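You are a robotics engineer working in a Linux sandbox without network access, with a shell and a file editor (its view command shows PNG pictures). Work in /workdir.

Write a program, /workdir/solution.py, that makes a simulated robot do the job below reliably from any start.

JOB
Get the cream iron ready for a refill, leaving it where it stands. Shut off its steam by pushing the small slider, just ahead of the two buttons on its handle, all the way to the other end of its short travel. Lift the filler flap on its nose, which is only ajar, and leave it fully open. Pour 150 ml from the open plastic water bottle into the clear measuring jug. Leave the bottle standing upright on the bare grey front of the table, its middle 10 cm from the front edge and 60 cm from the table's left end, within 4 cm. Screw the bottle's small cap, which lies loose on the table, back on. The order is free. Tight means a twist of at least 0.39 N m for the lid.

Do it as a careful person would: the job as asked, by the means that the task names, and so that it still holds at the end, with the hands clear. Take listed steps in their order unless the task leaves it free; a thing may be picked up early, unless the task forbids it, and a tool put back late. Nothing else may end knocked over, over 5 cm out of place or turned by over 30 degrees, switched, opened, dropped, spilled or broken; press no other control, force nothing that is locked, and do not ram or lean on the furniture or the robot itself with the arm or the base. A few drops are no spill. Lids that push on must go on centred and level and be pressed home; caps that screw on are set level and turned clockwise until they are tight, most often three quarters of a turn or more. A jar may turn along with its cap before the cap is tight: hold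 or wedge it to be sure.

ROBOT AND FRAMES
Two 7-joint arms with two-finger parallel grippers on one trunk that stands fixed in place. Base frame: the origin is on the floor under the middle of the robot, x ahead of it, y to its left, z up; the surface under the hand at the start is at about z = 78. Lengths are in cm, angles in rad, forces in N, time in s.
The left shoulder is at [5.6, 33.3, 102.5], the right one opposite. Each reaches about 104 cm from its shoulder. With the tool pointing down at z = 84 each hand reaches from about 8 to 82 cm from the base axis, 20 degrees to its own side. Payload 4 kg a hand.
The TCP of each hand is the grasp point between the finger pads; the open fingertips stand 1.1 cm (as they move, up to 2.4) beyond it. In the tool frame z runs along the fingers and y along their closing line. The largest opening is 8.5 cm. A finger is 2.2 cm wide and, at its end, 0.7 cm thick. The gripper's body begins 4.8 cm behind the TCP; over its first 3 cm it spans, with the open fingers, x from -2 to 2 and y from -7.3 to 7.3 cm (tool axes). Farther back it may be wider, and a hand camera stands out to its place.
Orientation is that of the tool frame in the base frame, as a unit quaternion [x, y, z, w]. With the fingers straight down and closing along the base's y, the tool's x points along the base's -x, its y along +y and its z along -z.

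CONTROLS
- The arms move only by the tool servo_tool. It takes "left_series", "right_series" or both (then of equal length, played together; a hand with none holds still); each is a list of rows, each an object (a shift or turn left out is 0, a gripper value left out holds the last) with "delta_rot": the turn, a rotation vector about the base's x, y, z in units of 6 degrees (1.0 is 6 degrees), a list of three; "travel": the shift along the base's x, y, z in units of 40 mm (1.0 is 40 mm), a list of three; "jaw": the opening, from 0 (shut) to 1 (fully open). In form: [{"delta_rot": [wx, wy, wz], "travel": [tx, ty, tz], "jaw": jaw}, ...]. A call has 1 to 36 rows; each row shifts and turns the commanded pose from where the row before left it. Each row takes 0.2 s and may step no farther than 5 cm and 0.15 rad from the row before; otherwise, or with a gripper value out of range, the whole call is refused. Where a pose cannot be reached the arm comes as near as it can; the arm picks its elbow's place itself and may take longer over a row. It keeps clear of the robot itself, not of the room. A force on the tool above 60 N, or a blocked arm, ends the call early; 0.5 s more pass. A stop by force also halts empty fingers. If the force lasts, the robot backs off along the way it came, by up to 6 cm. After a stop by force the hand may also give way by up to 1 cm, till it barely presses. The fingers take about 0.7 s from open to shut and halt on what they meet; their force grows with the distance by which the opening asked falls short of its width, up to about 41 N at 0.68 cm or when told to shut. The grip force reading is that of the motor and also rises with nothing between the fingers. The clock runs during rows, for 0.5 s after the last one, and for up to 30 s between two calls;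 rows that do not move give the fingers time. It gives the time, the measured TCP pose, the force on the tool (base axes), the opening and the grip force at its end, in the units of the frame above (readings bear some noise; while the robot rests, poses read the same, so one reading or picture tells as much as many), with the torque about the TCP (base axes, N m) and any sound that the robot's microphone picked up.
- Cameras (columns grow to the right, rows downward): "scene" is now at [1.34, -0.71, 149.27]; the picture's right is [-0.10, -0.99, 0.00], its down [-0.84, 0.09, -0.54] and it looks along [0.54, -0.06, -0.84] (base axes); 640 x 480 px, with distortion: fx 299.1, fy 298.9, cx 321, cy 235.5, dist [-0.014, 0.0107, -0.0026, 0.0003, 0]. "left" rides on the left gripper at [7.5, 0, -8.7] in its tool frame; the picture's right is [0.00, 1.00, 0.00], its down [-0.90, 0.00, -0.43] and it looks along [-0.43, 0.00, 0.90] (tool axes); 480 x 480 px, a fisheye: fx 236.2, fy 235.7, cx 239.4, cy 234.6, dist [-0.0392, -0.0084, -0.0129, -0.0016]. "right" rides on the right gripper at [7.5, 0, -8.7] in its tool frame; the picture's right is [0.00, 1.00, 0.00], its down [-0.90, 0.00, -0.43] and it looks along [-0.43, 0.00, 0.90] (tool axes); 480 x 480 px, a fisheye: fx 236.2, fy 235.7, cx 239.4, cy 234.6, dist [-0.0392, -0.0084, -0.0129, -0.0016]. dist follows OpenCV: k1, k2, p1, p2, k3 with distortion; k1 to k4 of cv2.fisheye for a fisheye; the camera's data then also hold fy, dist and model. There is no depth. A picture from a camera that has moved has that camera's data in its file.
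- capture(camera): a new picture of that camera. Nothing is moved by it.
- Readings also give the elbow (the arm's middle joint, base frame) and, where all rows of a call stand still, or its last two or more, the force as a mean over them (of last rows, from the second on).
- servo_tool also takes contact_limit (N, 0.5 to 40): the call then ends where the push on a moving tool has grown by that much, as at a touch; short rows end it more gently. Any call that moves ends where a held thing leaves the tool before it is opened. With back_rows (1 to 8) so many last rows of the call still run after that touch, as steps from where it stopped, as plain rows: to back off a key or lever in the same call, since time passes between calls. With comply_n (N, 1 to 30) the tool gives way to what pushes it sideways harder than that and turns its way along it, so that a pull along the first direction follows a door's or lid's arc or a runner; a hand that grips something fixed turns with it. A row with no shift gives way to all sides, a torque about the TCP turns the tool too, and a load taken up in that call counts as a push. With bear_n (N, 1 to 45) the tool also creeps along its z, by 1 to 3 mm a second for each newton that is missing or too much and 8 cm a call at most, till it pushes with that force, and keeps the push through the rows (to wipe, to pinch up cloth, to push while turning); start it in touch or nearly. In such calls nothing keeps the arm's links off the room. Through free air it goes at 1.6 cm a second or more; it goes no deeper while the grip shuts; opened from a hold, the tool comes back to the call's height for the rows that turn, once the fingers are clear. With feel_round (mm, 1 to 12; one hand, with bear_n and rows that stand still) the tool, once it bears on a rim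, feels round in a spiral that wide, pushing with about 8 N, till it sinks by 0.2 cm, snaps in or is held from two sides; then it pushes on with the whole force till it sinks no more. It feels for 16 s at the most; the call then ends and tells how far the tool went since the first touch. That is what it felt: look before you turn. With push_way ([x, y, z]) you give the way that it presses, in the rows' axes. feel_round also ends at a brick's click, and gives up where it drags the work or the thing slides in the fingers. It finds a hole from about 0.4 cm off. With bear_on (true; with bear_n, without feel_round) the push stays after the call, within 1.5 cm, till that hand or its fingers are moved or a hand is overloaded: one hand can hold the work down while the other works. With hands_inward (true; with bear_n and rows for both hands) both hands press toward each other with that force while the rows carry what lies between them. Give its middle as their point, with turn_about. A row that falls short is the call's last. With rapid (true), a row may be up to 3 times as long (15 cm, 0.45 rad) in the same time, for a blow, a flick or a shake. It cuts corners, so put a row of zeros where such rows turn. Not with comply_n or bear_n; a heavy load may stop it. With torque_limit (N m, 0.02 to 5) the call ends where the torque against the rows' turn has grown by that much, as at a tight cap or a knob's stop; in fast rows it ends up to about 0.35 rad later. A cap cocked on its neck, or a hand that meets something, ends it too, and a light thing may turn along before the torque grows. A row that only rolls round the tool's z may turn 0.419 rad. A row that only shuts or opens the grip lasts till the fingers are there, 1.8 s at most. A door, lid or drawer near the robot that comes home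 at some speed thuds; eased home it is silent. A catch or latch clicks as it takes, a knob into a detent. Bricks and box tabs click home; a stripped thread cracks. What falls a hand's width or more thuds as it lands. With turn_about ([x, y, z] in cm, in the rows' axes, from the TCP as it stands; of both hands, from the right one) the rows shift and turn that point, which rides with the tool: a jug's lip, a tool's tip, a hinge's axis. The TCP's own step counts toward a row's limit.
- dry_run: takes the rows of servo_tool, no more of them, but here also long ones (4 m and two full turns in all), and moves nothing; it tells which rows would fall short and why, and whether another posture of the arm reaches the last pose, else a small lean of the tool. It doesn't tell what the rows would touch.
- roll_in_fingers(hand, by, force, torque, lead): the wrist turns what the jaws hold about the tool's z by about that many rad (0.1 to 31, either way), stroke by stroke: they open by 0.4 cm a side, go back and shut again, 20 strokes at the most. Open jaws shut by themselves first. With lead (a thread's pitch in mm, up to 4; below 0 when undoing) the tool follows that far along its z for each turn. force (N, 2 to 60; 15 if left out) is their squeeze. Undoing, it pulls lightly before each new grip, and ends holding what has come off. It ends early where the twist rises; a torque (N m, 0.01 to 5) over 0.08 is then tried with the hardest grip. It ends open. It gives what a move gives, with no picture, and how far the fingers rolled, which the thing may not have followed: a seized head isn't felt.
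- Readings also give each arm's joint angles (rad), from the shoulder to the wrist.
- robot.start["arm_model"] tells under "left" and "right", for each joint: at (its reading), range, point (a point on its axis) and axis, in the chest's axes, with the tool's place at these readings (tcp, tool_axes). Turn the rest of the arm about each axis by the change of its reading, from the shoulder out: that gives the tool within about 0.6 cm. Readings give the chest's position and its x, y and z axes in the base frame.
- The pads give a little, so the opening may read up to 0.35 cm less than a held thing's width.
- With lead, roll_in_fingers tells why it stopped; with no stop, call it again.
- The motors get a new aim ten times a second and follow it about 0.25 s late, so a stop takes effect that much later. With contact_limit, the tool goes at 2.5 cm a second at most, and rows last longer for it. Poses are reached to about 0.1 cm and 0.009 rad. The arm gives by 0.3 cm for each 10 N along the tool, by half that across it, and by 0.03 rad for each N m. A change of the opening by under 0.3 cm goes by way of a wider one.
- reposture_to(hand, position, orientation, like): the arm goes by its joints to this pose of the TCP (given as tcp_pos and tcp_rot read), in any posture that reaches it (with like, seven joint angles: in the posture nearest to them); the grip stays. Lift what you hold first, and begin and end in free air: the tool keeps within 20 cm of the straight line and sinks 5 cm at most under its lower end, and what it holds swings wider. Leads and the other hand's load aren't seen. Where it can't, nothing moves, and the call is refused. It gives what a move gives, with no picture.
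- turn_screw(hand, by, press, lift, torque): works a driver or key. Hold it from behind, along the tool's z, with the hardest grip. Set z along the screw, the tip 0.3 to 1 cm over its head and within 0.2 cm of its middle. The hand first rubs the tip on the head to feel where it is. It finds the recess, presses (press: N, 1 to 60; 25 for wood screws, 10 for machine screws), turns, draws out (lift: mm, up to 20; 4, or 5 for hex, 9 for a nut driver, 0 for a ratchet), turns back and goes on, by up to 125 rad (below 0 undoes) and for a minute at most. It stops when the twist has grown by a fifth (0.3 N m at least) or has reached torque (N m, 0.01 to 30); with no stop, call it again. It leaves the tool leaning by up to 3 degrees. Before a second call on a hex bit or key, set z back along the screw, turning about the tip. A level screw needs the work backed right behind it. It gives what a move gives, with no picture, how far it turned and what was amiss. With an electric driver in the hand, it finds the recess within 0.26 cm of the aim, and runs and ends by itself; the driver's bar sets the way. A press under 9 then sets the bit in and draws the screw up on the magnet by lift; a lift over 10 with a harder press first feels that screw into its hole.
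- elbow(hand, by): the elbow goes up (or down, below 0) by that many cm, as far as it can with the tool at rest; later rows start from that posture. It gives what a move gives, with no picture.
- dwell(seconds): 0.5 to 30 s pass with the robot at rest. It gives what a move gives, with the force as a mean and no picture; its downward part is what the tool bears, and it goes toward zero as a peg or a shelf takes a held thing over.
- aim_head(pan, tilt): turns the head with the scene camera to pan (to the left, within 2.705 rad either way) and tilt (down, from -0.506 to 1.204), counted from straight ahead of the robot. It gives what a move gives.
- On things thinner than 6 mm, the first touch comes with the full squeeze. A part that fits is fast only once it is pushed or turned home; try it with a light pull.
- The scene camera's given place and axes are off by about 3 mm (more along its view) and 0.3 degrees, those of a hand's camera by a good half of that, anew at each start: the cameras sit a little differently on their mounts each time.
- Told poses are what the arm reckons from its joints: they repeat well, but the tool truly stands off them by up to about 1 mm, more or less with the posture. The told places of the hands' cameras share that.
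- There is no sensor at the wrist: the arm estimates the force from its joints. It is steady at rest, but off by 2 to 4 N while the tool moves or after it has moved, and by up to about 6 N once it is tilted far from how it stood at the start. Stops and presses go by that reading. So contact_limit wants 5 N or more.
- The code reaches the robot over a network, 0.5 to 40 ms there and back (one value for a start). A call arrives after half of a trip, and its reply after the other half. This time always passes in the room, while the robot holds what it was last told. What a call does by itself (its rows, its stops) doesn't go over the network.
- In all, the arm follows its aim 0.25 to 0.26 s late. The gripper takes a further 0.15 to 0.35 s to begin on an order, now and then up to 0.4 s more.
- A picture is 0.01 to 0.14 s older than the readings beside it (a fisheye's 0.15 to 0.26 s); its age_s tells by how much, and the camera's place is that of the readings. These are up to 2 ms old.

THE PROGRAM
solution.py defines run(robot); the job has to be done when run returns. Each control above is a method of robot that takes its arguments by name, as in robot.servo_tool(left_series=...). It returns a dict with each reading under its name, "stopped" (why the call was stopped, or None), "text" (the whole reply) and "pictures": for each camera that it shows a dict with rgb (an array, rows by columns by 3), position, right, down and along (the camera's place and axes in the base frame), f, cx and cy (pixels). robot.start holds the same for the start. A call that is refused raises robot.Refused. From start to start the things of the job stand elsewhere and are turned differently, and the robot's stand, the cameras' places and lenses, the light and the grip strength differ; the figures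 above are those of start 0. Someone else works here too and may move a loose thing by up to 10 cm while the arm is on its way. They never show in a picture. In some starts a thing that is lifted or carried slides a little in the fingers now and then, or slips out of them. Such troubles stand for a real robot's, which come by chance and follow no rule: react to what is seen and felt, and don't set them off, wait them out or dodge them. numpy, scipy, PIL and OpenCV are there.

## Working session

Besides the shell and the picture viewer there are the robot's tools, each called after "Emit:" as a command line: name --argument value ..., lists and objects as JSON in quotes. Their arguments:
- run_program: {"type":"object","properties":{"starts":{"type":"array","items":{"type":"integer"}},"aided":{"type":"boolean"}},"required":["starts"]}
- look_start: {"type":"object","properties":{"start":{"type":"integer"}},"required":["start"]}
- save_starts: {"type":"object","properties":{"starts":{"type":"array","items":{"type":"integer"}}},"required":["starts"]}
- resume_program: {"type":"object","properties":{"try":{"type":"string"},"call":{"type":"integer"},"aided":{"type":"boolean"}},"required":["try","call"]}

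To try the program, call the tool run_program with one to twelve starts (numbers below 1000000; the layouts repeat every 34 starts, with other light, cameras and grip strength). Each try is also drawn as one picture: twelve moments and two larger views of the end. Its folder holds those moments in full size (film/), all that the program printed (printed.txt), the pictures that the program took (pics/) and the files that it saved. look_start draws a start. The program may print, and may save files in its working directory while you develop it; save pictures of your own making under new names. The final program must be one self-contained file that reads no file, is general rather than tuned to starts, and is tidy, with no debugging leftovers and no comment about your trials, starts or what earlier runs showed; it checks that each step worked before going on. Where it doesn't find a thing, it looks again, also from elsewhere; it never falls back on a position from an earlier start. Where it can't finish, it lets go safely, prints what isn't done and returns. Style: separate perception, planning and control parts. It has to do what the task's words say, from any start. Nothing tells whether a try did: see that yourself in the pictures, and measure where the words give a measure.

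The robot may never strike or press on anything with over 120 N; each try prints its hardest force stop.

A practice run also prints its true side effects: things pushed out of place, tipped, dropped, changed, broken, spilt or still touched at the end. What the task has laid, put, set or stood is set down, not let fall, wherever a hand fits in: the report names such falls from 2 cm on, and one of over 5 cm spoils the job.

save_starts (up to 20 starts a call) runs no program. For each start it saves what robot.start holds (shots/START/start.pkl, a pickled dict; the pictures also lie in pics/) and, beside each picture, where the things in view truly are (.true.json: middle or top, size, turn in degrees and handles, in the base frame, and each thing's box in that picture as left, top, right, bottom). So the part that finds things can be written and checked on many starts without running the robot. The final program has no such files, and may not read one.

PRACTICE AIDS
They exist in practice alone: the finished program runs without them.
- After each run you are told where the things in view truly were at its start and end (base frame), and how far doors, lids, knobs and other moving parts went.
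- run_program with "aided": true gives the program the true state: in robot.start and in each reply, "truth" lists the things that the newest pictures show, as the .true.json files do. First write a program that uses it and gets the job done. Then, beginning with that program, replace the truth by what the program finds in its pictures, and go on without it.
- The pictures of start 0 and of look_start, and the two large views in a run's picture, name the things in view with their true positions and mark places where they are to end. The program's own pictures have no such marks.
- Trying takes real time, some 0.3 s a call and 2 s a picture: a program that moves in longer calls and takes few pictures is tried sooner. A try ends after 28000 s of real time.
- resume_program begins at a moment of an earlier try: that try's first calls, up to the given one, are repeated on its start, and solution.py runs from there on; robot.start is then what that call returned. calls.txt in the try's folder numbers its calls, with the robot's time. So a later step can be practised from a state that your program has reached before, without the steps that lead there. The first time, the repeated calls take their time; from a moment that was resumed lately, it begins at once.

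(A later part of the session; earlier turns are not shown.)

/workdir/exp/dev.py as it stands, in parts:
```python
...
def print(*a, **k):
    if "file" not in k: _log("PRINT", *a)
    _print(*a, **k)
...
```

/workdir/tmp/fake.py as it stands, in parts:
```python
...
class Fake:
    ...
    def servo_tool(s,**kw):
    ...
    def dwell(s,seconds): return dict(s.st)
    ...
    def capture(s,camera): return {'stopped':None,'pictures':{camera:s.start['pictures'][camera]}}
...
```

Emit:
run_program --starts '[102,103,104,105,106,107,109,110,111,112,113,114]'

```text
start 102: the program ran to its end; ended at 322 s after 202 calls; force stops 0; side effects: none; picture: runs/014_start102/film.png
truly, at the start (base frame, cm): iron's filler flap middle [79.1, 3.9, 88.7], turned to 20.0 degrees (shut 0.0, open 100.0); water bottle middle [48.9, 26.8, 88.6], turned -151.0 degrees; measuring jug middle [35.6, -22.8, 85.2], turned -120.0 degrees; bare front of the table top [37.0, -6.0, 78.0], turned -90.0 degrees; lid middle [34.0, 22.0, 78.6], turned -90.0 degrees; iron's steam burst button middle [71.8, 1.5, 91.7], slid to -0.0 (shut 0.0, open 0.3); iron's heat dial middle [67.7, -1.5, 85.3], turned to 0.0 degrees (shut 0.0, open 270.0); iron's spray button middle [72.6, -0.3, 91.7], slid to -0.0 (shut 0.0, open 0.3); dress's turned-over shoulder flap middle [59.0, 40.7, 78.5], its own corners [[56.6, 42.9, 78.5], [57.6, 38.0, 78.4], [61.3, 38.2, 78.2], [59.8, 43.9, 78.2]], 100% lying open; steam iron middle [70.0, -0.4, 85.1], turned 26.0 degrees
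truly, at the end (base frame, cm): iron's steam slider middle [75.8, 2.4, 91.2], slid to -0.0 (shut 0.0, open 0.8); iron's filler flap middle [78.6, 3.7, 92.2], turned to 100.0 degrees (shut 0.0, open 100.0); water bottle middle [31.7, -0.2, 88.6], turned 153.0 degrees; measuring jug middle [35.6, -22.8, 85.2], turned -120.0 degrees; bare front of the table top [37.0, -6.0, 78.0], turned -90.0 degrees
truly, parts that move: iron's filler flap turns from 0 (shut) to 100 (open) degrees: 20 at the start, 19.7 to 100 on the way, 100 at the end; iron's steam burst button slides from 0 (shut) to 3 (open) mm: -0 at the start, -0 to -0 on the way, -0 at the end; iron's heat dial turns from 0 (shut) to 270 (open) degrees: 0 at the start, 0 to 0 on the way, 0 at the end; iron's spray button slides from 0 (shut) to 3 (open) mm: -0 at the start, -0 to -0 on the way, -0 at the end; iron's steam slider slides from 0 (shut) to 8 (open) mm: 8 at the start, -0 to 8 on the way, -0 at the end
Poured about 154 ml.
The job is done.

start 103: the program ran to its end; ended at 324 s after 199 calls; force stops 0; side effects: none; picture: runs/014_start103/film.png
truly, at the start (base frame, cm): iron's filler flap middle [79.1, 8.9, 88.7], turned to 20.0 degrees (shut 0.0, open 100.0); water bottle middle [27.4, -2.0, 88.6], turned -129.0 degrees; measuring jug middle [34.2, -30.1, 85.2], turned -145.0 degrees; bare front of the table top [37.0, -1.0, 78.0], turned -90.0 degrees; lid middle [34.0, 27.0, 78.6], turned -90.0 degrees; iron's heat dial middle [67.7, 3.5, 85.3], turned to 0.0 degrees (shut 0.0, open 270.0); iron's spray button middle [72.6, 4.7, 91.7], slid to -0.0 (shut 0.0, open 0.3); iron's steam burst button middle [71.8, 6.5, 91.7], slid to -0.0 (shut 0.0, open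 0.3)
truly, at the end (base frame, cm): iron's steam slider middle [76.0, 7.4, 91.2], slid to -0.0 (shut 0.0, open 0.8); iron's filler flap middle [78.7, 8.7, 92.2], turned to 100.0 degrees (shut 0.0, open 100.0); water bottle middle [32.1, 5.0, 88.6], turned -125.0 degrees; measuring jug middle [34.2, -30.1, 85.2], turned -145.0 degrees; bare front of the table top [37.0, -1.0, 78.0], turned -90.0 degrees; lid middle [32.1, 5.0, 99.0], turned 2.0 degrees
truly, parts that move: iron's filler flap turns from 0 (shut) to 100 (open) degrees: 20 at the start, 19.7 to 100 on the way, 100 at the end; iron's heat dial turns from 0 (shut) to 270 (open) degrees: 0 at the start, 0 to 0 on the way, 0 at the end; iron's spray button slides from 0 (shut) to 3 (open) mm: -0 at the start, -0 to -0 on the way, -0 at the end; iron's steam burst button slides from 0 (shut) to 3 (open) mm: -0 at the start, -0 to -0 on the way, -0 at the end; iron's steam slider slides from 0 (shut) to 8 (open) mm: 8 at the start, -0 to 8 on the way, -0 at the end
Poured about 146 ml.
The job is done.

start 104: the program ran to its end; ended at 336 s after 215 calls; force stops 0; side effects: none; picture: runs/014_start104/film.png
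truly, at the start (base frame, cm): iron's filler flap middle [79.1, 3.9, 88.7], turned to 20.0 degrees (shut 0.0, open 100.0); water bottle middle [32.0, 13.7, 88.6], turned 38.0 degrees; measuring jug middle [38.2, -12.3, 85.2], turned 176.0 degrees; bare front of the table top [37.0, -6.0, 78.0], turned -90.0 degrees; lid middle [34.0, 22.0, 78.6], turned -90.0 degrees; iron's spray button middle [72.6, -0.3, 91.7], slid to -0.0 (shut 0.0, open 0.3); iron's steam burst button middle [71.8, 1.5, 91.7], slid to -0.0 (shut 0.0, open 0.3); iron's heat dial middle [67.7, -1.5, 85.3], turned to 0.0 degrees (shut 0.0, open 270.0); steam iron middle [70.0, -0.4, 85.1], turned 26.0 degrees
truly, at the end (base frame, cm): iron's steam slider middle [76.0, 2.4, 91.2], slid to -0.0 (shut 0.0, open 0.8); iron's filler flap middle [78.7, 3.7, 92.2], turned to 100.0 degrees (shut 0.0, open 100.0); water bottle middle [31.3, 0.0, 88.6], turned 52.0 degrees; measuring jug middle [38.2, -12.3, 85.2], turned 176.0 degrees; bare front of the table top [37.0, -6.0, 78.0], turned -90.0 degrees
truly, parts that move: iron's filler flap turns from 0 (shut) to 100 (open) degrees: 20 at the start, 19.7 to 100 on the way, 100 at the end; iron's spray button slides from 0 (shut) to 3 (open) mm: -0 at the start, -0 to -0 on the way, -0 at the end; iron's steam burst button slides from 0 (shut) to 3 (open) mm: -0 at the start, -0 to -0 on the way, -0 at the end; iron's heat dial turns from 0 (shut) to 270 (open) degrees: 0 at the start, 0 to 0 on the way, 0 at the end; iron's steam slider slides from 0 (shut) to 8 (open) mm: 8 at the start, -0 to 8 on the way, -0 at the end
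Poured about 146 ml.
The job is done.

start 105: the program ran to its end; ended at 318 s after 197 calls; force stops 0; side effects: none; picture: runs/014_start105/film.png
truly, at the start (base frame, cm): iron's filler flap middle [79.1, 3.9, 88.7], turned to 20.0 degrees (shut 0.0, open 100.0); water bottle middle [45.0, -2.8, 88.6], turned -125.0 degrees; measuring jug middle [42.3, -21.4, 85.2], turned 92.0 degrees; bare front of the table top [37.0, -6.0, 78.0], turned -90.0 degrees; iron's spray button middle [72.6, -0.3, 91.7], slid to -0.0 (shut 0.0, open 0.3); iron's steam burst button middle [71.8, 1.5, 91.7], slid to -0.0 (shut 0.0, open 0.3); lid middle [34.0, 22.0, 78.6], turned -90.0 degrees; iron's heat dial middle [67.7, -1.5, 85.3], turned to 0.0 degrees (shut 0.0, open 270.0); steam iron middle [70.0, -0.5, 85.1], turned 26.0 degrees
truly, at the end (base frame, cm): iron's steam slider middle [75.9, 2.4, 91.1], slid to -0.0 (shut 0.0, open 0.8); iron's filler flap middle [78.6, 3.7, 92.1], turned to 100.0 degrees (shut 0.0, open 100.0); water bottle middle [31.7, -0.3, 88.6], turned -155.0 degrees; measuring jug middle [42.3, -21.4, 85.2], turned 92.0 degrees; bare front of the table top [37.0, -6.0, 78.0], turned -90.0 degrees
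truly, parts that move: iron's filler flap turns from 0 (shut) to 100 (open) degrees: 20 at the start, 19.7 to 100 on the way, 100 at the end; iron's spray button slides from 0 (shut) to 3 (open) mm: -0 at the start, -0 to -0 on the way, -0 at the end; iron's steam burst button slides from 0 (shut) to 3 (open) mm: -0 at the start, -0 to -0 on the way, -0 at the end; iron's heat dial turns from 0 (shut) to 270 (open) degrees: 0 at the start, 0 to 0 on the way, 0 at the end; iron's steam slider slides from 0 (shut) to 8 (open) mm: 8 at the start, -0 to 8 on the way, -0 at the end
Poured about 155 ml.
The job is done.

start 106: the program ran to its end; ended at 338 s after 211 calls; force stops 0; side effects: none; picture: runs/014_start106/film.png
truly, at the start (base frame, cm): iron's filler flap middle [84.1, 3.9, 88.7], turned to 20.0 degrees (shut 0.0, open 100.0); water bottle middle [50.4, 2.0, 88.6], turned 81.0 degrees; measuring jug middle [37.3, -18.5, 85.2], turned 147.0 degrees; bare front of the table top [42.0, -6.0, 78.0], turned -90.0 degrees; lid middle [39.0, 22.0, 78.6], turned -90.0 degrees; iron's heat dial middle [72.7, -1.5, 85.3], turned to 0.0 degrees (shut 0.0, open 270.0); iron's steam burst button middle [76.8, 1.5, 91.7], slid to -0.0 (shut 0.0, open 0.3); iron's spray button middle [77.6, -0.3, 91.7], slid to -0.0 (shut 0.0, open 0.3); steam iron middle [75.0, -0.5, 85.1], turned 26.0 degrees
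truly, at the end (base frame, cm): iron's steam slider middle [81.0, 2.4, 91.2], slid to -0.0 (shut 0.0, open 0.8); iron's filler flap middle [83.8, 3.7, 92.2], turned to 100.0 degrees (shut 0.0, open 100.0); water bottle middle [36.1, -0.2, 88.6], turned 86.0 degrees; measuring jug middle [37.3, -18.5, 85.2], turned 147.0 degrees; bare front of the table top [42.0, -6.0, 78.0], turned -90.0 degrees
truly, parts that move: iron's filler flap turns from 0 (shut) to 100 (open) degrees: 20 at the start, 19.7 to 100 on the way, 100 at the end; iron's heat dial turns from 0 (shut) to 270 (open) degrees: 0 at the start, 0 to 0 on the way, 0 at the end; iron's steam burst button slides from 0 (shut) to 3 (open) mm: -0 at the start, -0 to -0 on the way, -0 at the end; iron's spray button slides from 0 (shut) to 3 (open) mm: -0 at the start, -0 to -0 on the way, -0 at the end; iron's steam slider slides from 0 (shut) to 8 (open) mm: 8 at the start, -0 to 8 on the way, -0 at the end
Poured about 144 ml.
The job is done.

start 107: the program ran to its end; ended at 332 s after 199 calls; force stops 0; side effects: none; picture: runs/014_start107/film.png
truly, at the start (base frame, cm): iron's filler flap middle [84.1, 3.9, 88.7], turned to 20.0 degrees (shut 0.0, open 100.0); water bottle middle [41.6, 14.0, 88.6], turned 23.0 degrees; measuring jug middle [36.5, -38.5, 85.2], turned -102.0 degrees; bare front of the table top [42.0, -6.0, 78.0], turned -90.0 degrees; lid middle [39.0, 22.0, 78.6], turned -90.0 degrees
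truly, at the end (base frame, cm): iron's steam slider middle [80.9, 2.3, 91.2], slid to -0.0 (shut 0.0, open 0.8); iron's filler flap middle [83.6, 3.6, 92.2], turned to 100.0 degrees (shut 0.0, open 100.0); water bottle middle [36.2, 0.0, 88.6], turned 43.0 degrees; measuring jug middle [36.5, -38.5, 85.2], turned -102.0 degrees; bare front of the table top [42.0, -6.0, 78.0], turned -90.0 degrees
truly, parts that move: iron's filler flap turns from 0 (shut) to 100 (open) degrees: 20 at the start, 19.7 to 100 on the way, 100 at the end; iron's steam slider slides from 0 (shut) to 8 (open) mm: 8 at the start, -0 to 8 on the way, -0 at the end; iron's steam burst button slides from 0 (shut) to 3 (open) mm: -0 at the start, -0 to -0 on the way, -0 at the end; iron's heat dial turns from 0 (shut) to 270 (open) degrees: 0 at the start, 0 to 0 on the way, 0 at the end; iron's spray button slides from 0 (shut) to 3 (open) mm: -0 at the start, -0 to -0 on the way, -0 at the end
Poured about 148 ml.
The job is done.

start 109: the program ran to its end; ended at 360 s after 204 calls; force stops 0; side effects: none; picture: runs/014_start109/film.png
truly, at the start (base frame, cm): iron's steam slider middle [75.1, 2.0, 91.5], slid to 0.8 (shut 0.0, open 0.8); iron's filler flap middle [79.1, 3.9, 88.7], turned to 20.0 degrees (shut 0.0, open 100.0); water bottle middle [29.1, 32.4, 88.6], turned -108.0 degrees; measuring jug middle [31.8, -22.5, 85.2], turned 126.0 degrees; bare front of the table top [37.0, -6.0, 78.0], turned -90.0 degrees; lid middle [34.0, 22.0, 78.6], turned -90.0 degrees
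truly, at the end (base frame, cm): iron's steam slider middle [75.9, 2.3, 91.2], slid to -0.0 (shut 0.0, open 0.8); iron's filler flap middle [78.7, 3.7, 92.2], turned to 100.0 degrees (shut 0.0, open 100.0); water bottle middle [31.9, 0.7, 88.6], turned -64.0 degrees; measuring jug middle [31.8, -22.5, 85.2], turned 126.0 degrees; bare front of the table top [37.0, -6.0, 78.0], turned -90.0 degrees
truly, parts that move: iron's steam slider slides from 0 (shut) to 8 (open) mm: 8 at the start, -0 to 8 on the way, -0 at the end; iron's filler flap turns from 0 (shut) to 100 (open) degrees: 20 at the start, 19.7 to 100 on the way, 100 at the end; iron's steam burst button slides from 0 (shut) to 3 (open) mm: -0 at the start, -0 to -0 on the way, -0 at the end; iron's spray button slides from 0 (shut) to 3 (open) mm: -0 at the start, -0 to -0 on the way, -0 at the end; iron's heat dial turns from 0 (shut) to 270 (open) degrees: 0 at the start, 0 to 0 on the way, 0 at the end
Poured about 148 ml.
The job is done.

start 110: the program ran to its end; ended at 339 s after 206 calls; force stops 0; side effects: none; picture: runs/014_start110/film.png
truly, at the start (base frame, cm): iron's filler flap middle [79.1, 3.9, 88.7], turned to 20.0 degrees (shut 0.0, open 100.0); water bottle middle [45.0, 15.1, 88.6], turned 80.0 degrees; measuring jug middle [41.2, -25.6, 85.2], turned -58.0 degrees; bare front of the table top [37.0, -6.0, 78.0], turned -90.0 degrees; lid middle [34.0, 22.0, 78.6], turned -90.0 degrees; iron's steam burst button middle [71.8, 1.5, 91.7], slid to -0.0 (shut 0.0, open 0.3); dress's turned-over shoulder flap middle [59.0, 40.7, 78.5], its own corners [[56.6, 42.9, 78.5], [57.6, 38.0, 78.4], [61.3, 38.2, 78.2], [59.8, 43.9, 78.2]], 100% lying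 open; iron's spray button middle [72.6, -0.3, 91.7], slid to -0.0 (shut 0.0, open 0.3); dress's near shoulder ruffle middle [66.1, 32.9, 78.7], its own corners [[58.4, 36.0, 78.4], [62.8, 31.4, 78.2], [71.8, 28.2, 78.2], [67.9, 35.5, 78.4]], 100% lying open
truly, at the end (base frame, cm): iron's steam slider middle [76.0, 2.4, 91.2], slid to -0.0 (shut 0.0, open 0.8); iron's filler flap middle [78.7, 3.7, 92.2], turned to 100.0 degrees (shut 0.0, open 100.0); water bottle middle [32.1, 0.5, 88.6], turned 71.0 degrees; measuring jug middle [41.2, -25.6, 85.2], turned -58.0 degrees; bare front of the table top [37.0, -6.0, 78.0], turned -90.0 degrees
truly, parts that move: iron's filler flap turns from 0 (shut) to 100 (open) degrees: 20 at the start, 19.6 to 100 on the way, 100 at the end; iron's steam burst button slides from 0 (shut) to 3 (open) mm: -0 at the start, -0 to -0 on the way, -0 at the end; iron's spray button slides from 0 (shut) to 3 (open) mm: -0 at the start, -0 to -0 on the way, -0 at the end; iron's steam slider slides from 0 (shut) to 8 (open) mm: 8 at the start, -0 to 8 on the way, -0 at the end; iron's heat dial turns from 0 (shut) to 270 (open) degrees: 0 at the start, 0 to 0 on the way, 0 at the end
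Poured about 153 ml.
The job is done.

start 111: the program ran to its end; ended at 317 s after 197 calls; force stops 0; side effects: none; picture: runs/014_start111/film.png
truly, at the start (base frame, cm): iron's filler flap middle [79.1, -1.1, 88.7], turned to 20.0 degrees (shut 0.0, open 100.0); water bottle middle [46.1, 6.9, 88.6], turned 117.0 degrees; measuring jug middle [41.9, -28.9, 85.2], turned -5.0 degrees; bare front of the table top [37.0, -11.0, 78.0], turned -90.0 degrees; lid middle [34.0, 17.0, 78.6], turned -90.0 degrees; iron's steam burst button middle [71.8, -3.5, 91.7], slid to -0.0 (shut 0.0, open 0.3)
truly, at the end (base frame, cm): iron's steam slider middle [75.8, -2.7, 91.2], slid to -0.0 (shut 0.0, open 0.8); iron's filler flap middle [78.6, -1.4, 92.2], turned to 100.0 degrees (shut 0.0, open 100.0); water bottle middle [31.2, -4.6, 88.6], turned 110.0 degrees; measuring jug middle [41.9, -28.9, 85.2], turned -5.0 degrees; bare front of the table top [37.0, -11.0, 78.0], turned -90.0 degrees; lid middle [31.2, -4.6, 99.0], turned 1.0 degrees
truly, parts that move: iron's filler flap turns from 0 (shut) to 100 (open) degrees: 20 at the start, 19.7 to 100 on the way, 100 at the end; iron's steam burst button slides from 0 (shut) to 3 (open) mm: -0 at the start, -0 to -0 on the way, -0 at the end; iron's steam slider slides from 0 (shut) to 8 (open) mm: 8 at the start, -0 to 8 on the way, -0 at the end; iron's spray button slides from 0 (shut) to 3 (open) mm: -0 at the start, -0 to -0 on the way, -0 at the end; iron's heat dial turns from 0 (shut) to 270 (open) degrees: 0 at the start, 0 to 0 on the way, 0 at the end
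Poured about 158 ml.
The job is done.

start 112: the program ran to its end; ended at 378 s after 222 calls; force stops 0; side effects: none; picture: runs/014_start112/film.png
truly, at the start (base frame, cm): iron's filler flap middle [79.1, 8.9, 88.7], turned to 20.0 degrees (shut 0.0, open 100.0); water bottle middle [47.1, 25.5, 88.6], turned -4.0 degrees; measuring jug middle [42.6, -25.5, 85.2], turned -126.0 degrees; bare front of the table top [37.0, -1.0, 78.0], turned -90.0 degrees; iron's steam burst button middle [71.8, 6.5, 91.7], slid to -0.0 (shut 0.0, open 0.3); iron's heat dial middle [67.7, 3.5, 85.3], turned to 0.0 degrees (shut 0.0, open 270.0); iron's spray button middle [72.6, 4.7, 91.7], slid to -0.0 (shut 0.0, open 0.3); steam iron middle [70.0, 4.5, 85.1], turned 26.0 degrees
truly, at the end (base frame, cm): iron's steam slider middle [75.8, 7.3, 91.2], slid to -0.0 (shut 0.0, open 0.8); iron's filler flap middle [78.6, 8.7, 92.2], turned to 100.0 degrees (shut 0.0, open 100.0); water bottle middle [31.9, 5.8, 88.6], turned -28.0 degrees; measuring jug middle [42.6, -25.5, 85.2], turned -126.0 degrees; bare front of the table top [37.0, -1.0, 78.0], turned -90.0 degrees; lid middle [31.9, 5.8, 99.0], turned 0.0 degrees
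truly, parts that move: iron's filler flap turns from 0 (shut) to 100 (open) degrees: 20 at the start, 19.8 to 100 on the way, 100 at the end; iron's steam burst button slides from 0 (shut) to 3 (open) mm: -0 at the start, -0 to -0 on the way, -0 at the end; iron's heat dial turns from 0 (shut) to 270 (open) degrees: 0 at the start, 0 to 0 on the way, 0 at the end; iron's spray button slides from 0 (shut) to 3 (open) mm: -0 at the start, -0 to -0 on the way, -0 at the end; iron's steam slider slides from 0 (shut) to 8 (open) mm: 8 at the start, -0 to 8 on the way, -0 at the end
Poured about 152 ml.
The job is done.

start 113: the program ran to its end; ended at 376 s after 238 calls; force stops 0; side effects: none; picture: runs/014_start113/film.png
truly, at the start (base frame, cm): iron's steam slider middle [75.1, 2.0, 91.5], slid to 0.8 (shut 0.0, open 0.8); iron's filler flap middle [79.1, 3.9, 88.7], turned to 20.0 degrees (shut 0.0, open 100.0); water bottle middle [46.7, 28.2, 88.6], turned -13.0 degrees; measuring jug middle [31.5, -40.1, 85.2], turned -21.0 degrees; bare front of the table top [37.0, -6.0, 78.0], turned -90.0 degrees; lid middle [34.0, 22.0, 78.6], turned -90.0 degrees; iron's steam burst button middle [71.8, 1.5, 91.7], slid to -0.0 (shut 0.0, open 0.3); dress's turned-over shoulder flap middle [59.0, 40.7, 78.5], its own corners [[56.6, 42.9, 78.5], [57.6, 38.0, 78.4], [61.3, 38.2, 78.2], [59.8, 43.9, 78.2]], 100% lying open; dress's near shoulder ruffle middle [66.1, 32.9, 78.7], its own corners [[58.4, 36.0, 78.4], [62.8, 31.4, 78.2], [71.8, 28.3, 78.2], [67.9, 35.5, 78.4]], 100% lying open
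truly, at the end (base frame, cm): iron's steam slider middle [75.9, 2.3, 91.2], slid to -0.0 (shut 0.0, open 0.8); iron's filler flap middle [78.7, 3.6, 92.2], turned to 100.0 degrees (shut 0.0, open 100.0); water bottle middle [32.1, -0.3, 88.6], turned -144.0 degrees; measuring jug middle [31.5, -40.1, 85.2], turned -21.0 degrees; bare front of the table top [37.0, -6.0, 78.0], turned -90.0 degrees
truly, parts that move: iron's steam slider slides from 0 (shut) to 8 (open) mm: 8 at the start, -0 to 8 on the way, -0 at the end; iron's filler flap turns from 0 (shut) to 100 (open) degrees: 20 at the start, 19.7 to 100 on the way, 100 at the end; iron's steam burst button slides from 0 (shut) to 3 (open) mm: -0 at the start, -0 to -0 on the way, -0 at the end; iron's spray button slides from 0 (shut) to 3 (open) mm: -0 at the start, -0 to -0 on the way, -0 at the end; iron's heat dial turns from 0 (shut) to 270 (open) degrees: 0 at the start, 0 to 0 on the way, 0 at the end
Poured about 146 ml.
The job is done.

start 114: the program ran to its end; ended at 327 s after 205 calls; force stops 0; side effects: none; picture: runs/014_start114/film.png
truly, at the start (base frame, cm): iron's filler flap middle [79.1, 3.9, 88.7], turned to 20.0 degrees (shut 0.0, open 100.0); water bottle middle [37.0, 31.0, 88.6], turned -173.0 degrees; measuring jug middle [36.9, -34.1, 85.2], turned -46.0 degrees; bare front of the table top [37.0, -6.0, 78.0], turned -90.0 degrees; lid middle [34.0, 22.0, 78.6], turned -90.0 degrees; iron's steam burst button middle [71.8, 1.5, 91.7], slid to -0.0 (shut 0.0, open 0.3); iron's spray button middle [72.6, -0.3, 91.7], slid to -0.0 (shut 0.0, open 0.3); iron's heat dial middle [67.7, -1.5, 85.3], turned to 0.0 degrees (shut 0.0, open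 270.0)
truly, at the end (base frame, cm): iron's steam slider middle [75.9, 2.3, 91.2], slid to -0.0 (shut 0.0, open 0.8); iron's filler flap middle [78.7, 3.7, 92.2], turned to 100.0 degrees (shut 0.0, open 100.0); water bottle middle [31.7, 0.0, 88.6], turned -123.0 degrees; measuring jug middle [36.9, -34.1, 85.2], turned -46.0 degrees; bare front of the table top [37.0, -6.0, 78.0], turned -90.0 degrees
truly, parts that move: iron's filler flap turns from 0 (shut) to 100 (open) degrees: 20 at the start, 19.7 to 100 on the way, 100 at the end; iron's steam burst button slides from 0 (shut) to 3 (open) mm: -0 at the start, -0 to -0 on the way, -0 at the end; iron's spray button slides from 0 (shut) to 3 (open) mm: -0 at the start, -0 to -0 on the way, -0 at the end; iron's heat dial turns from 0 (shut) to 270 (open) degrees: 0 at the start, 0 to 0 on the way, 0 at the end; iron's steam slider slides from 0 (shut) to 8 (open) mm: 8 at the start, -0 to 8 on the way, -0 at the end
Poured about 154 ml.
The job is done.
```

```bash
cd /workdir; cp solution.py tmp/solution_v014.py; ls runs/014_start102 runs/014_start102/film; ls runs/014_start102/pics | wc -l
```

```text
runs/014_start102:
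calls.txt
film
film.png
pics
printed.txt
solution.py

runs/014_start102/film:
00_0s.png
01_15s.png
02_39s.png
03_58s.png
04_76s.png
05_101s.png
06_119s.png
07_147s.png
08_185s.png
09_239s.png
10_281s.png
11_322s.png
130
```

View /workdir/runs/014_start102/film.png

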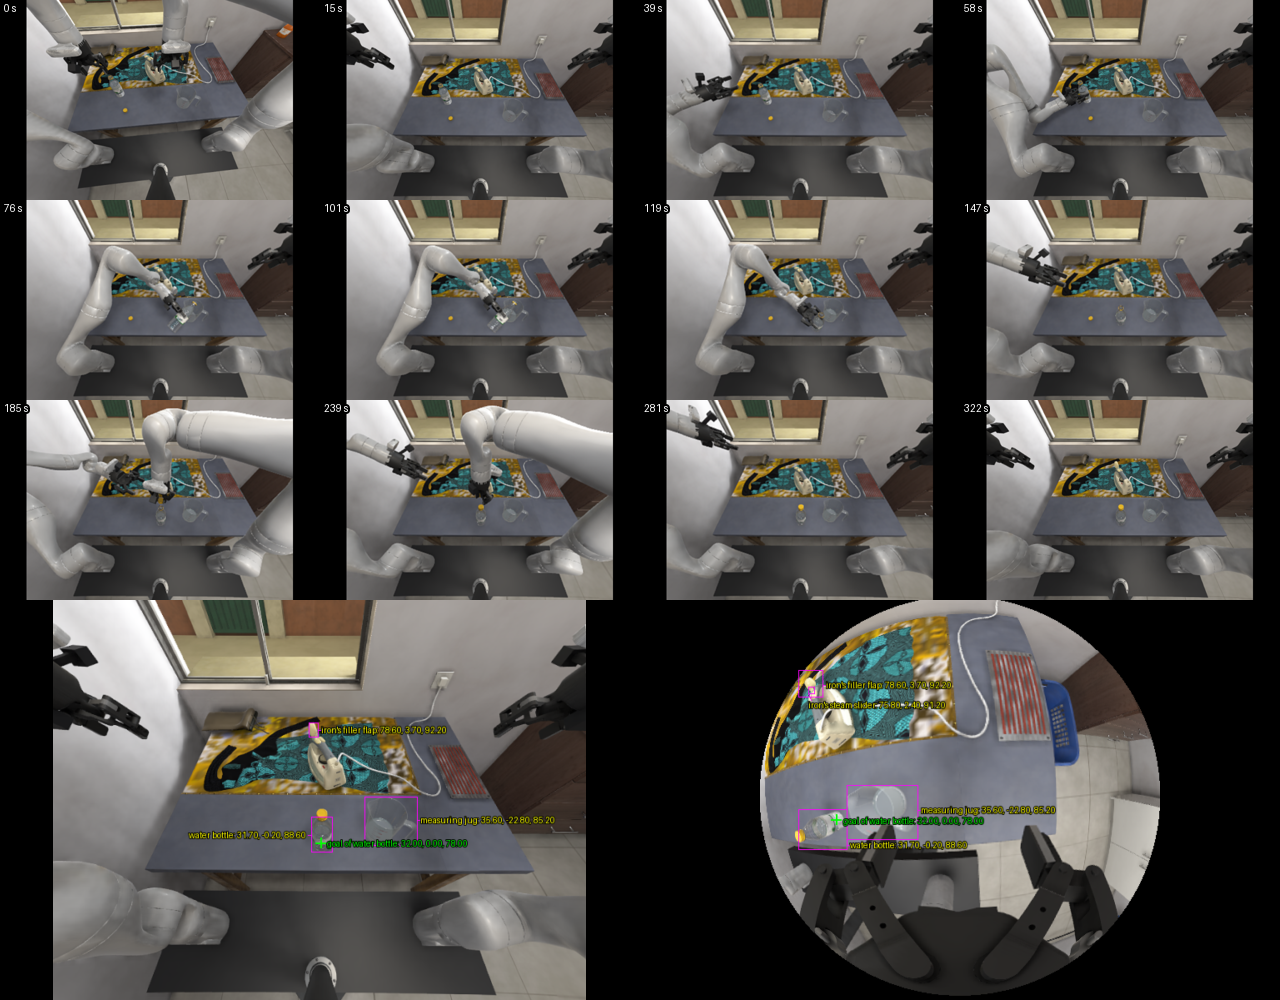

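```bash
cd /workdir; grep -n "roll_in" -B6 -A6 runs/014_start102/calls.txt | cut -c1-260; grep -h "roll_i" runs/013_start*/log.txt | cut -c1-420 | head -12
```

```text
137-137 200.7 s dwell
138-138 200.7 s capture
139-139 200.7 s capture
140-140 202.0 s servo_tool
141-141 204.6 s servo_tool
142-142 208.2 s servo_tool
143:143 224.9 s roll_in_fingers
144-144 227.0 s servo_tool
145-145 228.0 s dwell
146-146 228.0 s capture
147-147 228.0 s capture
148-148 229.3 s servo_tool
149-149 232.2 s servo_tool
[ 223.7  1251] roll_i l 0 [ 31.29   4.07 100.84] w 4.72 F [-0.2 -0.3 -2.6] q [ 0.   0.5 -1.2  1.7  0.4  1.3  0.5] the twist at the wrist rose to the torque asked for fingers rolled: 2.478 strokes: 4
[ 235.8  1228] roll_i r 0 [ 36.56  -0.03 100.81] w 4.76 F [-0.9 -1.9  1.5] q [ 1.5  0.5  1.1  1.6 -0.5  1.4 -2.7] the twist at the wrist rose to the torque asked for fingers rolled: 1.728 strokes: 3
[ 263.8  1249] roll_i r 0 [ 31.84   4.2  100.84] w 4.64 F [ 0.7 -2.   1. ] q [ 0.9  0.4 -0.1  1.5  0.   1.3 -0.4] the twist at the wrist rose to the torque asked for fingers rolled: 2.129 strokes: 3
[ 242.6  1188] roll_i l 0 [ 36.79   5.79 100.11] w 4.59 F [ 0.2 -2.  -0.4] q [-0.1  0.6 -1.3  1.6  0.6  1.4  0.7] the twist at the wrist rose to the torque asked for fingers rolled: 2.496 strokes: 3
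[ 235.1  1275] roll_i r 0 [ 36.63  -4.95 100.9 ] w 4.64 F [-0.2  1.   0.8] q [ 0.6  0.3 -0.2  1.6  0.1  1.2  0.4] the twist at the wrist rose to the torque asked for fingers rolled: 2.426 strokes: 4
[ 231.3  1149] roll_i r 0 [ 31.76  -5.99 100.66] w 4.64 F [-0.4  0.3  0.1] q [ 0.8  0.2  0.   1.8 -0.   1.2 -1.3] the twist at the wrist rose to the torque asked for fingers rolled: 2.356 strokes: 3
[ 234.7  1212] roll_i l 0 [ 36.39  -4.19 100.81] w 4.72 F [ 0.   1.1 -0.8] q [ 0.4  0.5 -0.7  1.4  0.3  1.3  0.8] the twist at the wrist rose to the torque asked for fingers rolled: 2.182 strokes: 3
[ 255.7  1238] roll_i r 0 [ 31.32  -5.07 100.79] w 4.71 F [ 2.3 -0.6  2. ] q [ 0.9  0.2  0.   1.8 -0.   1.2 -1.7] the twist at the wrist rose to the torque asked for fingers rolled: 2.007 strokes: 3
[ 247.3  1228] roll_i r 0 [ 32.06   0.02 100.97] w 4.64 F [0.5 1.2 1.1] q [ 1.   0.3  0.1  1.6 -0.   1.2 -1.1] the twist at the wrist rose to the torque asked for fingers rolled: 2.531 strokes: 3
[ 250.2  1243] roll_i r 0 [ 36.46  -0.68 100.77] w 4.77 F [0.1 0.7 2.3] q [ 1.5  0.5  1.1  1.6 -0.5  1.3 -2.2] the twist at the wrist rose to the torque asked for fingers rolled: 2.059 strokes: 3
[ 266.6  1230] roll_i r 0 [ 31.51   0.18 100.86] w 4.65 F [-1.1 -0.4  1. ] q [ 1.1  0.3  0.2  1.6 -0.1  1.2 -1.2] the twist at the wrist rose to the torque asked for fingers rolled: 2.531 strokes: 3
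[ 222.8  1235] roll_i r 0 [ 36.18  -0.17 100.8 ] w 4.72 F [ 2.4 -0.9 -1.2] q [ 1.3  0.4  0.7  1.6 -0.3  1.3 -0.8] the twist at the wrist rose to the torque asked for fingers rolled: 2.321 strokes: 4
```

```bash
cd /workdir; cat > solution.py <<'EOF'
import numpy as np
def run(robot):
    s = robot.start
    hand = "right" if s["right_tcp_pos"][2] > s["left_tcp_pos"][2] else "left"
    other = "left" if hand == "right" else "right"
    def rep(tag, r):
        print(tag, np.round(r[hand+"_moment"],3), np.round(r[hand+"_ft_force"],1), r[hand+"_grip_width"], "other", np.round(r[other+"_moment"],3), r["stopped"], [ (t["name"], t.get("yaw"), t["centre"]) for t in (r.get("truth") or []) if t["name"] in ("lid","water bottle")])
    def cap():
        robot.capture(camera=other); return robot.capture(camera=other)
    rep("open", robot.dwell(seconds=0.5))
    robot.servo_tool(**{hand+"_series":[{"jaw":0.0}]})
    rep("shut", robot.dwell(seconds=0.5)); rep("pic", robot.capture(camera=other))
    for i in range(10):
        r = robot.servo_tool(**{hand+"_series":[{"delta_rot":[0,0,0.2]}]})
        rep(f"ccw {1.2*(i+1):.1f}deg", r)
    rep("pic", robot.capture(camera=other))
    for i in range(16):
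        r = robot.servo_tool(**{hand+"_series":[{"delta_rot":[0,0,-0.25]}]})
        rep(f"cw {12-1.5*(i+1):.1f}deg", r)
    rep("pic", robot.capture(camera=other))
EOF
```

```text
(no output)
```

Emit:
resume_program --try "014_start102" --call 143 --aided true

```text
start 102: the program crashed; ended at 228 s after 4 calls; force stops 0; side effects: water bottle is still touched; water bottle/cap is still touched; picture: runs/015_start102/film.png
truly, at the start (base frame, cm): iron's filler flap middle [79.1, 3.9, 88.7], turned to 20.0 degrees (shut 0.0, open 100.0); water bottle middle [48.9, 26.8, 88.6], turned -151.0 degrees; measuring jug middle [35.6, -22.8, 85.2], turned -120.0 degrees; bare front of the table top [37.0, -6.0, 78.0], turned -90.0 degrees; lid middle [34.0, 22.0, 78.6], turned -90.0 degrees; iron's steam burst button middle [71.8, 1.5, 91.7], slid to -0.0 (shut 0.0, open 0.3); iron's heat dial middle [67.7, -1.5, 85.3], turned to 0.0 degrees (shut 0.0, open 270.0); iron's spray button middle [72.6, -0.3, 91.7], slid to -0.0 (shut 0.0, open 0.3); dress's turned-over shoulder flap middle [59.0, 40.7, 78.5], its own corners [[56.6, 42.9, 78.5], [57.6, 38.0, 78.4], [61.3, 38.2, 78.2], [59.8, 43.9, 78.2]], 100% lying open; steam iron middle [70.0, -0.4, 85.1], turned 26.0 degrees
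truly, at the end (base frame, cm): water bottle middle [31.7, -0.2, 88.7], turned 153.0 degrees; measuring jug middle [35.6, -22.8, 85.2], turned -120.0 degrees; bare front of the table top [37.0, -6.0, 78.0], turned -90.0 degrees; lid middle [31.7, -0.2, 99.0], turned 2.0 degrees; iron's heat dial middle [67.7, -1.5, 85.3], turned to 0.0 degrees (shut 0.0, open 270.0); steam iron middle [70.0, -0.4, 85.1], turned 26.0 degrees
truly, parts that move: iron's filler flap turns from 0 (shut) to 100 (open) degrees: 20 at the start, 20 to 20 on the way, 20 at the end; iron's steam burst button slides from 0 (shut) to 3 (open) mm: -0 at the start, -0 to -0 on the way, -0 at the end; iron's heat dial turns from 0 (shut) to 270 (open) degrees: 0 at the start, 0 to 0 on the way, 0 at the end; iron's spray button slides from 0 (shut) to 3 (open) mm: -0 at the start, -0 to -0 on the way, -0 at the end
open [0.01 0.23 0.17] [ 1.8 -0.8 -0.7] 4.73 other [0.32 0.   0.04] None [('water bottle', 153.0, [31.7, -0.2, 88.6]), ('lid', 2.0, [31.7, -0.2, 99.0])]
shut [0.08 0.16 0.1 ] [ 2.7 -0.2  0.1] 3.11 other [ 0.29 -0.16 -0.04] None [('water bottle', 153.0, [31.7, -0.2, 88.7]), ('lid', 2.0, [31.7, -0.2, 99.0])]
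Traceback (most recent call last):
  File "solution.py", line 12, in run
    rep("shut", robot.dwell(seconds=0.5)); rep("pic", robot.capture(camera=other))
                                           ~~~^^^^^^^^^^^^^^^^^^^^^^^^^^^^^^^^^^^^
  File "solution.py", line 7, in rep
    print(tag, np.round(r[hand+"_moment"],3), np.round(r[hand+"_ft_force"],1), r[hand+"_grip_width"], "other", np.round(r[other+"_moment"],3), r["stopped"], [ (t["name"], t.get("yaw"), t["centre"]) for t in (r.get("truth") or []) if t["name"] in ("lid","water bottle")])
                        ~^^^^^^^^^^^^^^^^
KeyError: 'right_moment'
```

```bash
cd /workdir; python3 - <<'EOF'
s=open('solution.py').read()
s=s.replace('''    def rep(tag, r):
''','''    def rep(tag, r):
        if tag == "pic":
            print([(t["name"], t.get("yaw"), t["centre"]) for t in (r.get("truth") or []) if t["name"] in ("lid","water bottle")]); return
''').replace(''', r["stopped"], [ (t["name"], t.get("yaw"), t["centre"]) for t in (r.get("truth") or []) if t["name"] in ("lid","water bottle")])''',', r["stopped"])')
open('solution.py','w').write(s)
EOF
```

```text
(no output)
```

Emit:
resume_program --try "014_start102" --call 143 --aided true

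```text
start 102: the program ran to its end; ended at 247 s after 32 calls; force stops 0; side effects: water bottle is still touched; water bottle/cap is still touched; picture: runs/016_start102/film.png
truly, at the start (base frame, cm): iron's filler flap middle [79.1, 3.9, 88.7], turned to 20.0 degrees (shut 0.0, open 100.0); water bottle middle [48.9, 26.8, 88.6], turned -151.0 degrees; measuring jug middle [35.6, -22.8, 85.2], turned -120.0 degrees; bare front of the table top [37.0, -6.0, 78.0], turned -90.0 degrees; lid middle [34.0, 22.0, 78.6], turned -90.0 degrees; iron's steam burst button middle [71.8, 1.5, 91.7], slid to -0.0 (shut 0.0, open 0.3); iron's heat dial middle [67.7, -1.5, 85.3], turned to 0.0 degrees (shut 0.0, open 270.0); iron's spray button middle [72.6, -0.3, 91.7], slid to -0.0 (shut 0.0, open 0.3); dress's turned-over shoulder flap middle [59.0, 40.7, 78.5], its own corners [[56.6, 42.9, 78.5], [57.6, 38.0, 78.4], [61.3, 38.2, 78.2], [59.8, 43.9, 78.2]], 100% lying open; steam iron middle [70.0, -0.4, 85.1], turned 26.0 degrees
truly, at the end (base frame, cm): water bottle middle [31.6, -0.2, 88.7], turned 152.0 degrees; measuring jug middle [35.6, -22.8, 85.2], turned -120.0 degrees; bare front of the table top [37.0, -6.0, 78.0], turned -90.0 degrees; lid middle [31.6, -0.2, 99.0], turned -2.0 degrees; iron's heat dial middle [67.7, -1.5, 85.3], turned to 0.0 degrees (shut 0.0, open 270.0); steam iron middle [70.0, -0.4, 85.1], turned 26.0 degrees
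truly, parts that move: iron's filler flap turns from 0 (shut) to 100 (open) degrees: 20 at the start, 20 to 20 on the way, 20 at the end; iron's steam burst button slides from 0 (shut) to 3 (open) mm: -0 at the start, -0 to -0 on the way, -0 at the end; iron's heat dial turns from 0 (shut) to 270 (open) degrees: 0 at the start, 0 to 0 on the way, 0 at the end; iron's spray button slides from 0 (shut) to 3 (open) mm: -0 at the start, -0 to -0 on the way, -0 at the end
pen [0.01 0.23 0.17] [ 1.8 -0.8 -0.7] 4.73 other [0.32 0.   0.04] None
shut [0.08 0.16 0.1 ] [ 2.7 -0.2  0.1] 3.11 other [ 0.29 -0.16 -0.04] None
[('water bottle', 153.0, [31.7, -0.2, 88.7]), ('lid', 2.0, [31.7, -0.2, 99.0])]
ccw 1.2deg [0.07 0.1  0.05] [ 2.1 -0.1 -0.3] 3.11 other [0.21 0.03 0.2 ] None
ccw 2.4deg [ 0.08  0.25 -0.34] [ 1.8 -0.1  0.2] 3.11 other [0.16 0.14 0.35] None
ccw 3.6deg [-0.01  0.2  -0.47] [ 1.9 -0.4 -0.1] 3.11 other [0.16 0.11 0.5 ] None
ccw 4.8deg [ 0.03  0.23 -0.58] [ 2.4 -0.1 -0.8] 3.11 other [0.18 0.08 0.6 ] None
ccw 6.0deg [ 0.06  0.24 -0.67] [ 2.5 -0.4 -0.6] 3.11 other [0.14 0.06 0.67] None
ccw 7.2deg [-0.01  0.27 -0.59] [ 2.5 -0.5 -0.8] 3.11 other [ 0.2  -0.05  0.68] None
ccw 8.4deg [ 0.06  0.21 -0.5 ] [ 1.5 -0.3 -0.2] 3.11 other [0.21 0.   0.69] None
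ccw 9.6deg [ 0.14  0.19 -0.71] [ 2.6 -0.5 -0.1] 3.11 other [ 0.2  -0.01  0.69] None
ccw 10.8deg [ 0.14  0.27 -0.64] [ 1.9 -0.4 -1. ] 3.11 other [0.17 0.02 0.67] None
ccw 12.0deg [ 0.12  0.25 -0.47] [ 1.3 -1.  -0.4] 3.11 other [ 0.21 -0.01  0.57] None
[('water bottle', 155.0, [31.7, -0.2, 88.6]), ('lid', 11.0, [31.7, -0.2, 99.0])]
cw 10.5deg [ 0.11  0.01 -0.24] [ 1.7 -1.  -0.5] 3.11 other [ 0.11 -0.05  0.3 ] None
cw 9.0deg [0.2  0.15 0.05] [ 1.3 -1.3 -0.4] 3.11 other [ 0.04 -0.09 -0.07] None
cw 7.5deg [0.22 0.15 0.5 ] [ 0.9 -2.  -0.7] 3.11 other [ 0.12 -0.04 -0.59] None
cw 6.0deg [0.1  0.23 0.76] [ 1.  -1.7 -1.1] 3.11 other [ 0.03 -0.01 -0.72] None
cw 4.5deg [0.3  0.17 0.66] [ 0.7 -1.2 -0.6] 3.11 other [ 0.02 -0.05 -0.77] None
cw 3.0deg [0.18 0.23 0.74] [ 1.2 -1.5 -0.7] 3.11 other [ 0.02 -0.06 -0.71] None
cw 1.5deg [0.17 0.23 0.78] [ 0.7 -1.8 -0.4] 3.11 other [ 0.06  0.01 -0.85] None
cw 0.0deg [0.11 0.26 0.63] [ 1.1 -1.4 -0.4] 3.11 other [-0.06 -0.02 -0.77] None
cw -1.5deg [0.31 0.25 0.83] [ 1.5 -1.9 -0.7] 3.11 other [-0.09 -0.02 -0.72] None
cw -3.0deg [0.24 0.38 0.79] [ 2.4 -1.9 -0.3] 3.11 other [-0.08 -0.05 -0.8 ] None
cw -4.5deg [0.23 0.3  0.74] [ 2.1 -1.3 -0.1] 3.11 other [-0.09 -0.05 -0.82] None
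cw -6.0deg [0.07 0.33 0.93] [ 1.9 -1.2  0.5] 3.11 other [-0.07 -0.07 -0.8 ] None
cw -7.5deg [0.08 0.12 0.79] [ 1.3 -0.5  0.8] 3.11 other [-0.06 -0.02 -0.88] None
cw -9.0deg [0.09 0.28 0.93] [0.5 0.7 0.9] 3.11 other [-0.14  0.11 -0.86] None
cw -10.5deg [0.01 0.21 1.02] [ 1.6 -0.2  0.1] 3.11 other [-0.18  0.06 -0.85] None
cw -12.0deg [-0.04  0.13  0.79] [ 1.1 -0.2 -0.4] 3.11 other [-0.19 -0.06 -0.75] None
[('water bottle', 152.0, [31.6, -0.2, 88.7]), ('lid', -2.0, [31.6, -0.2, 99.0])]
```

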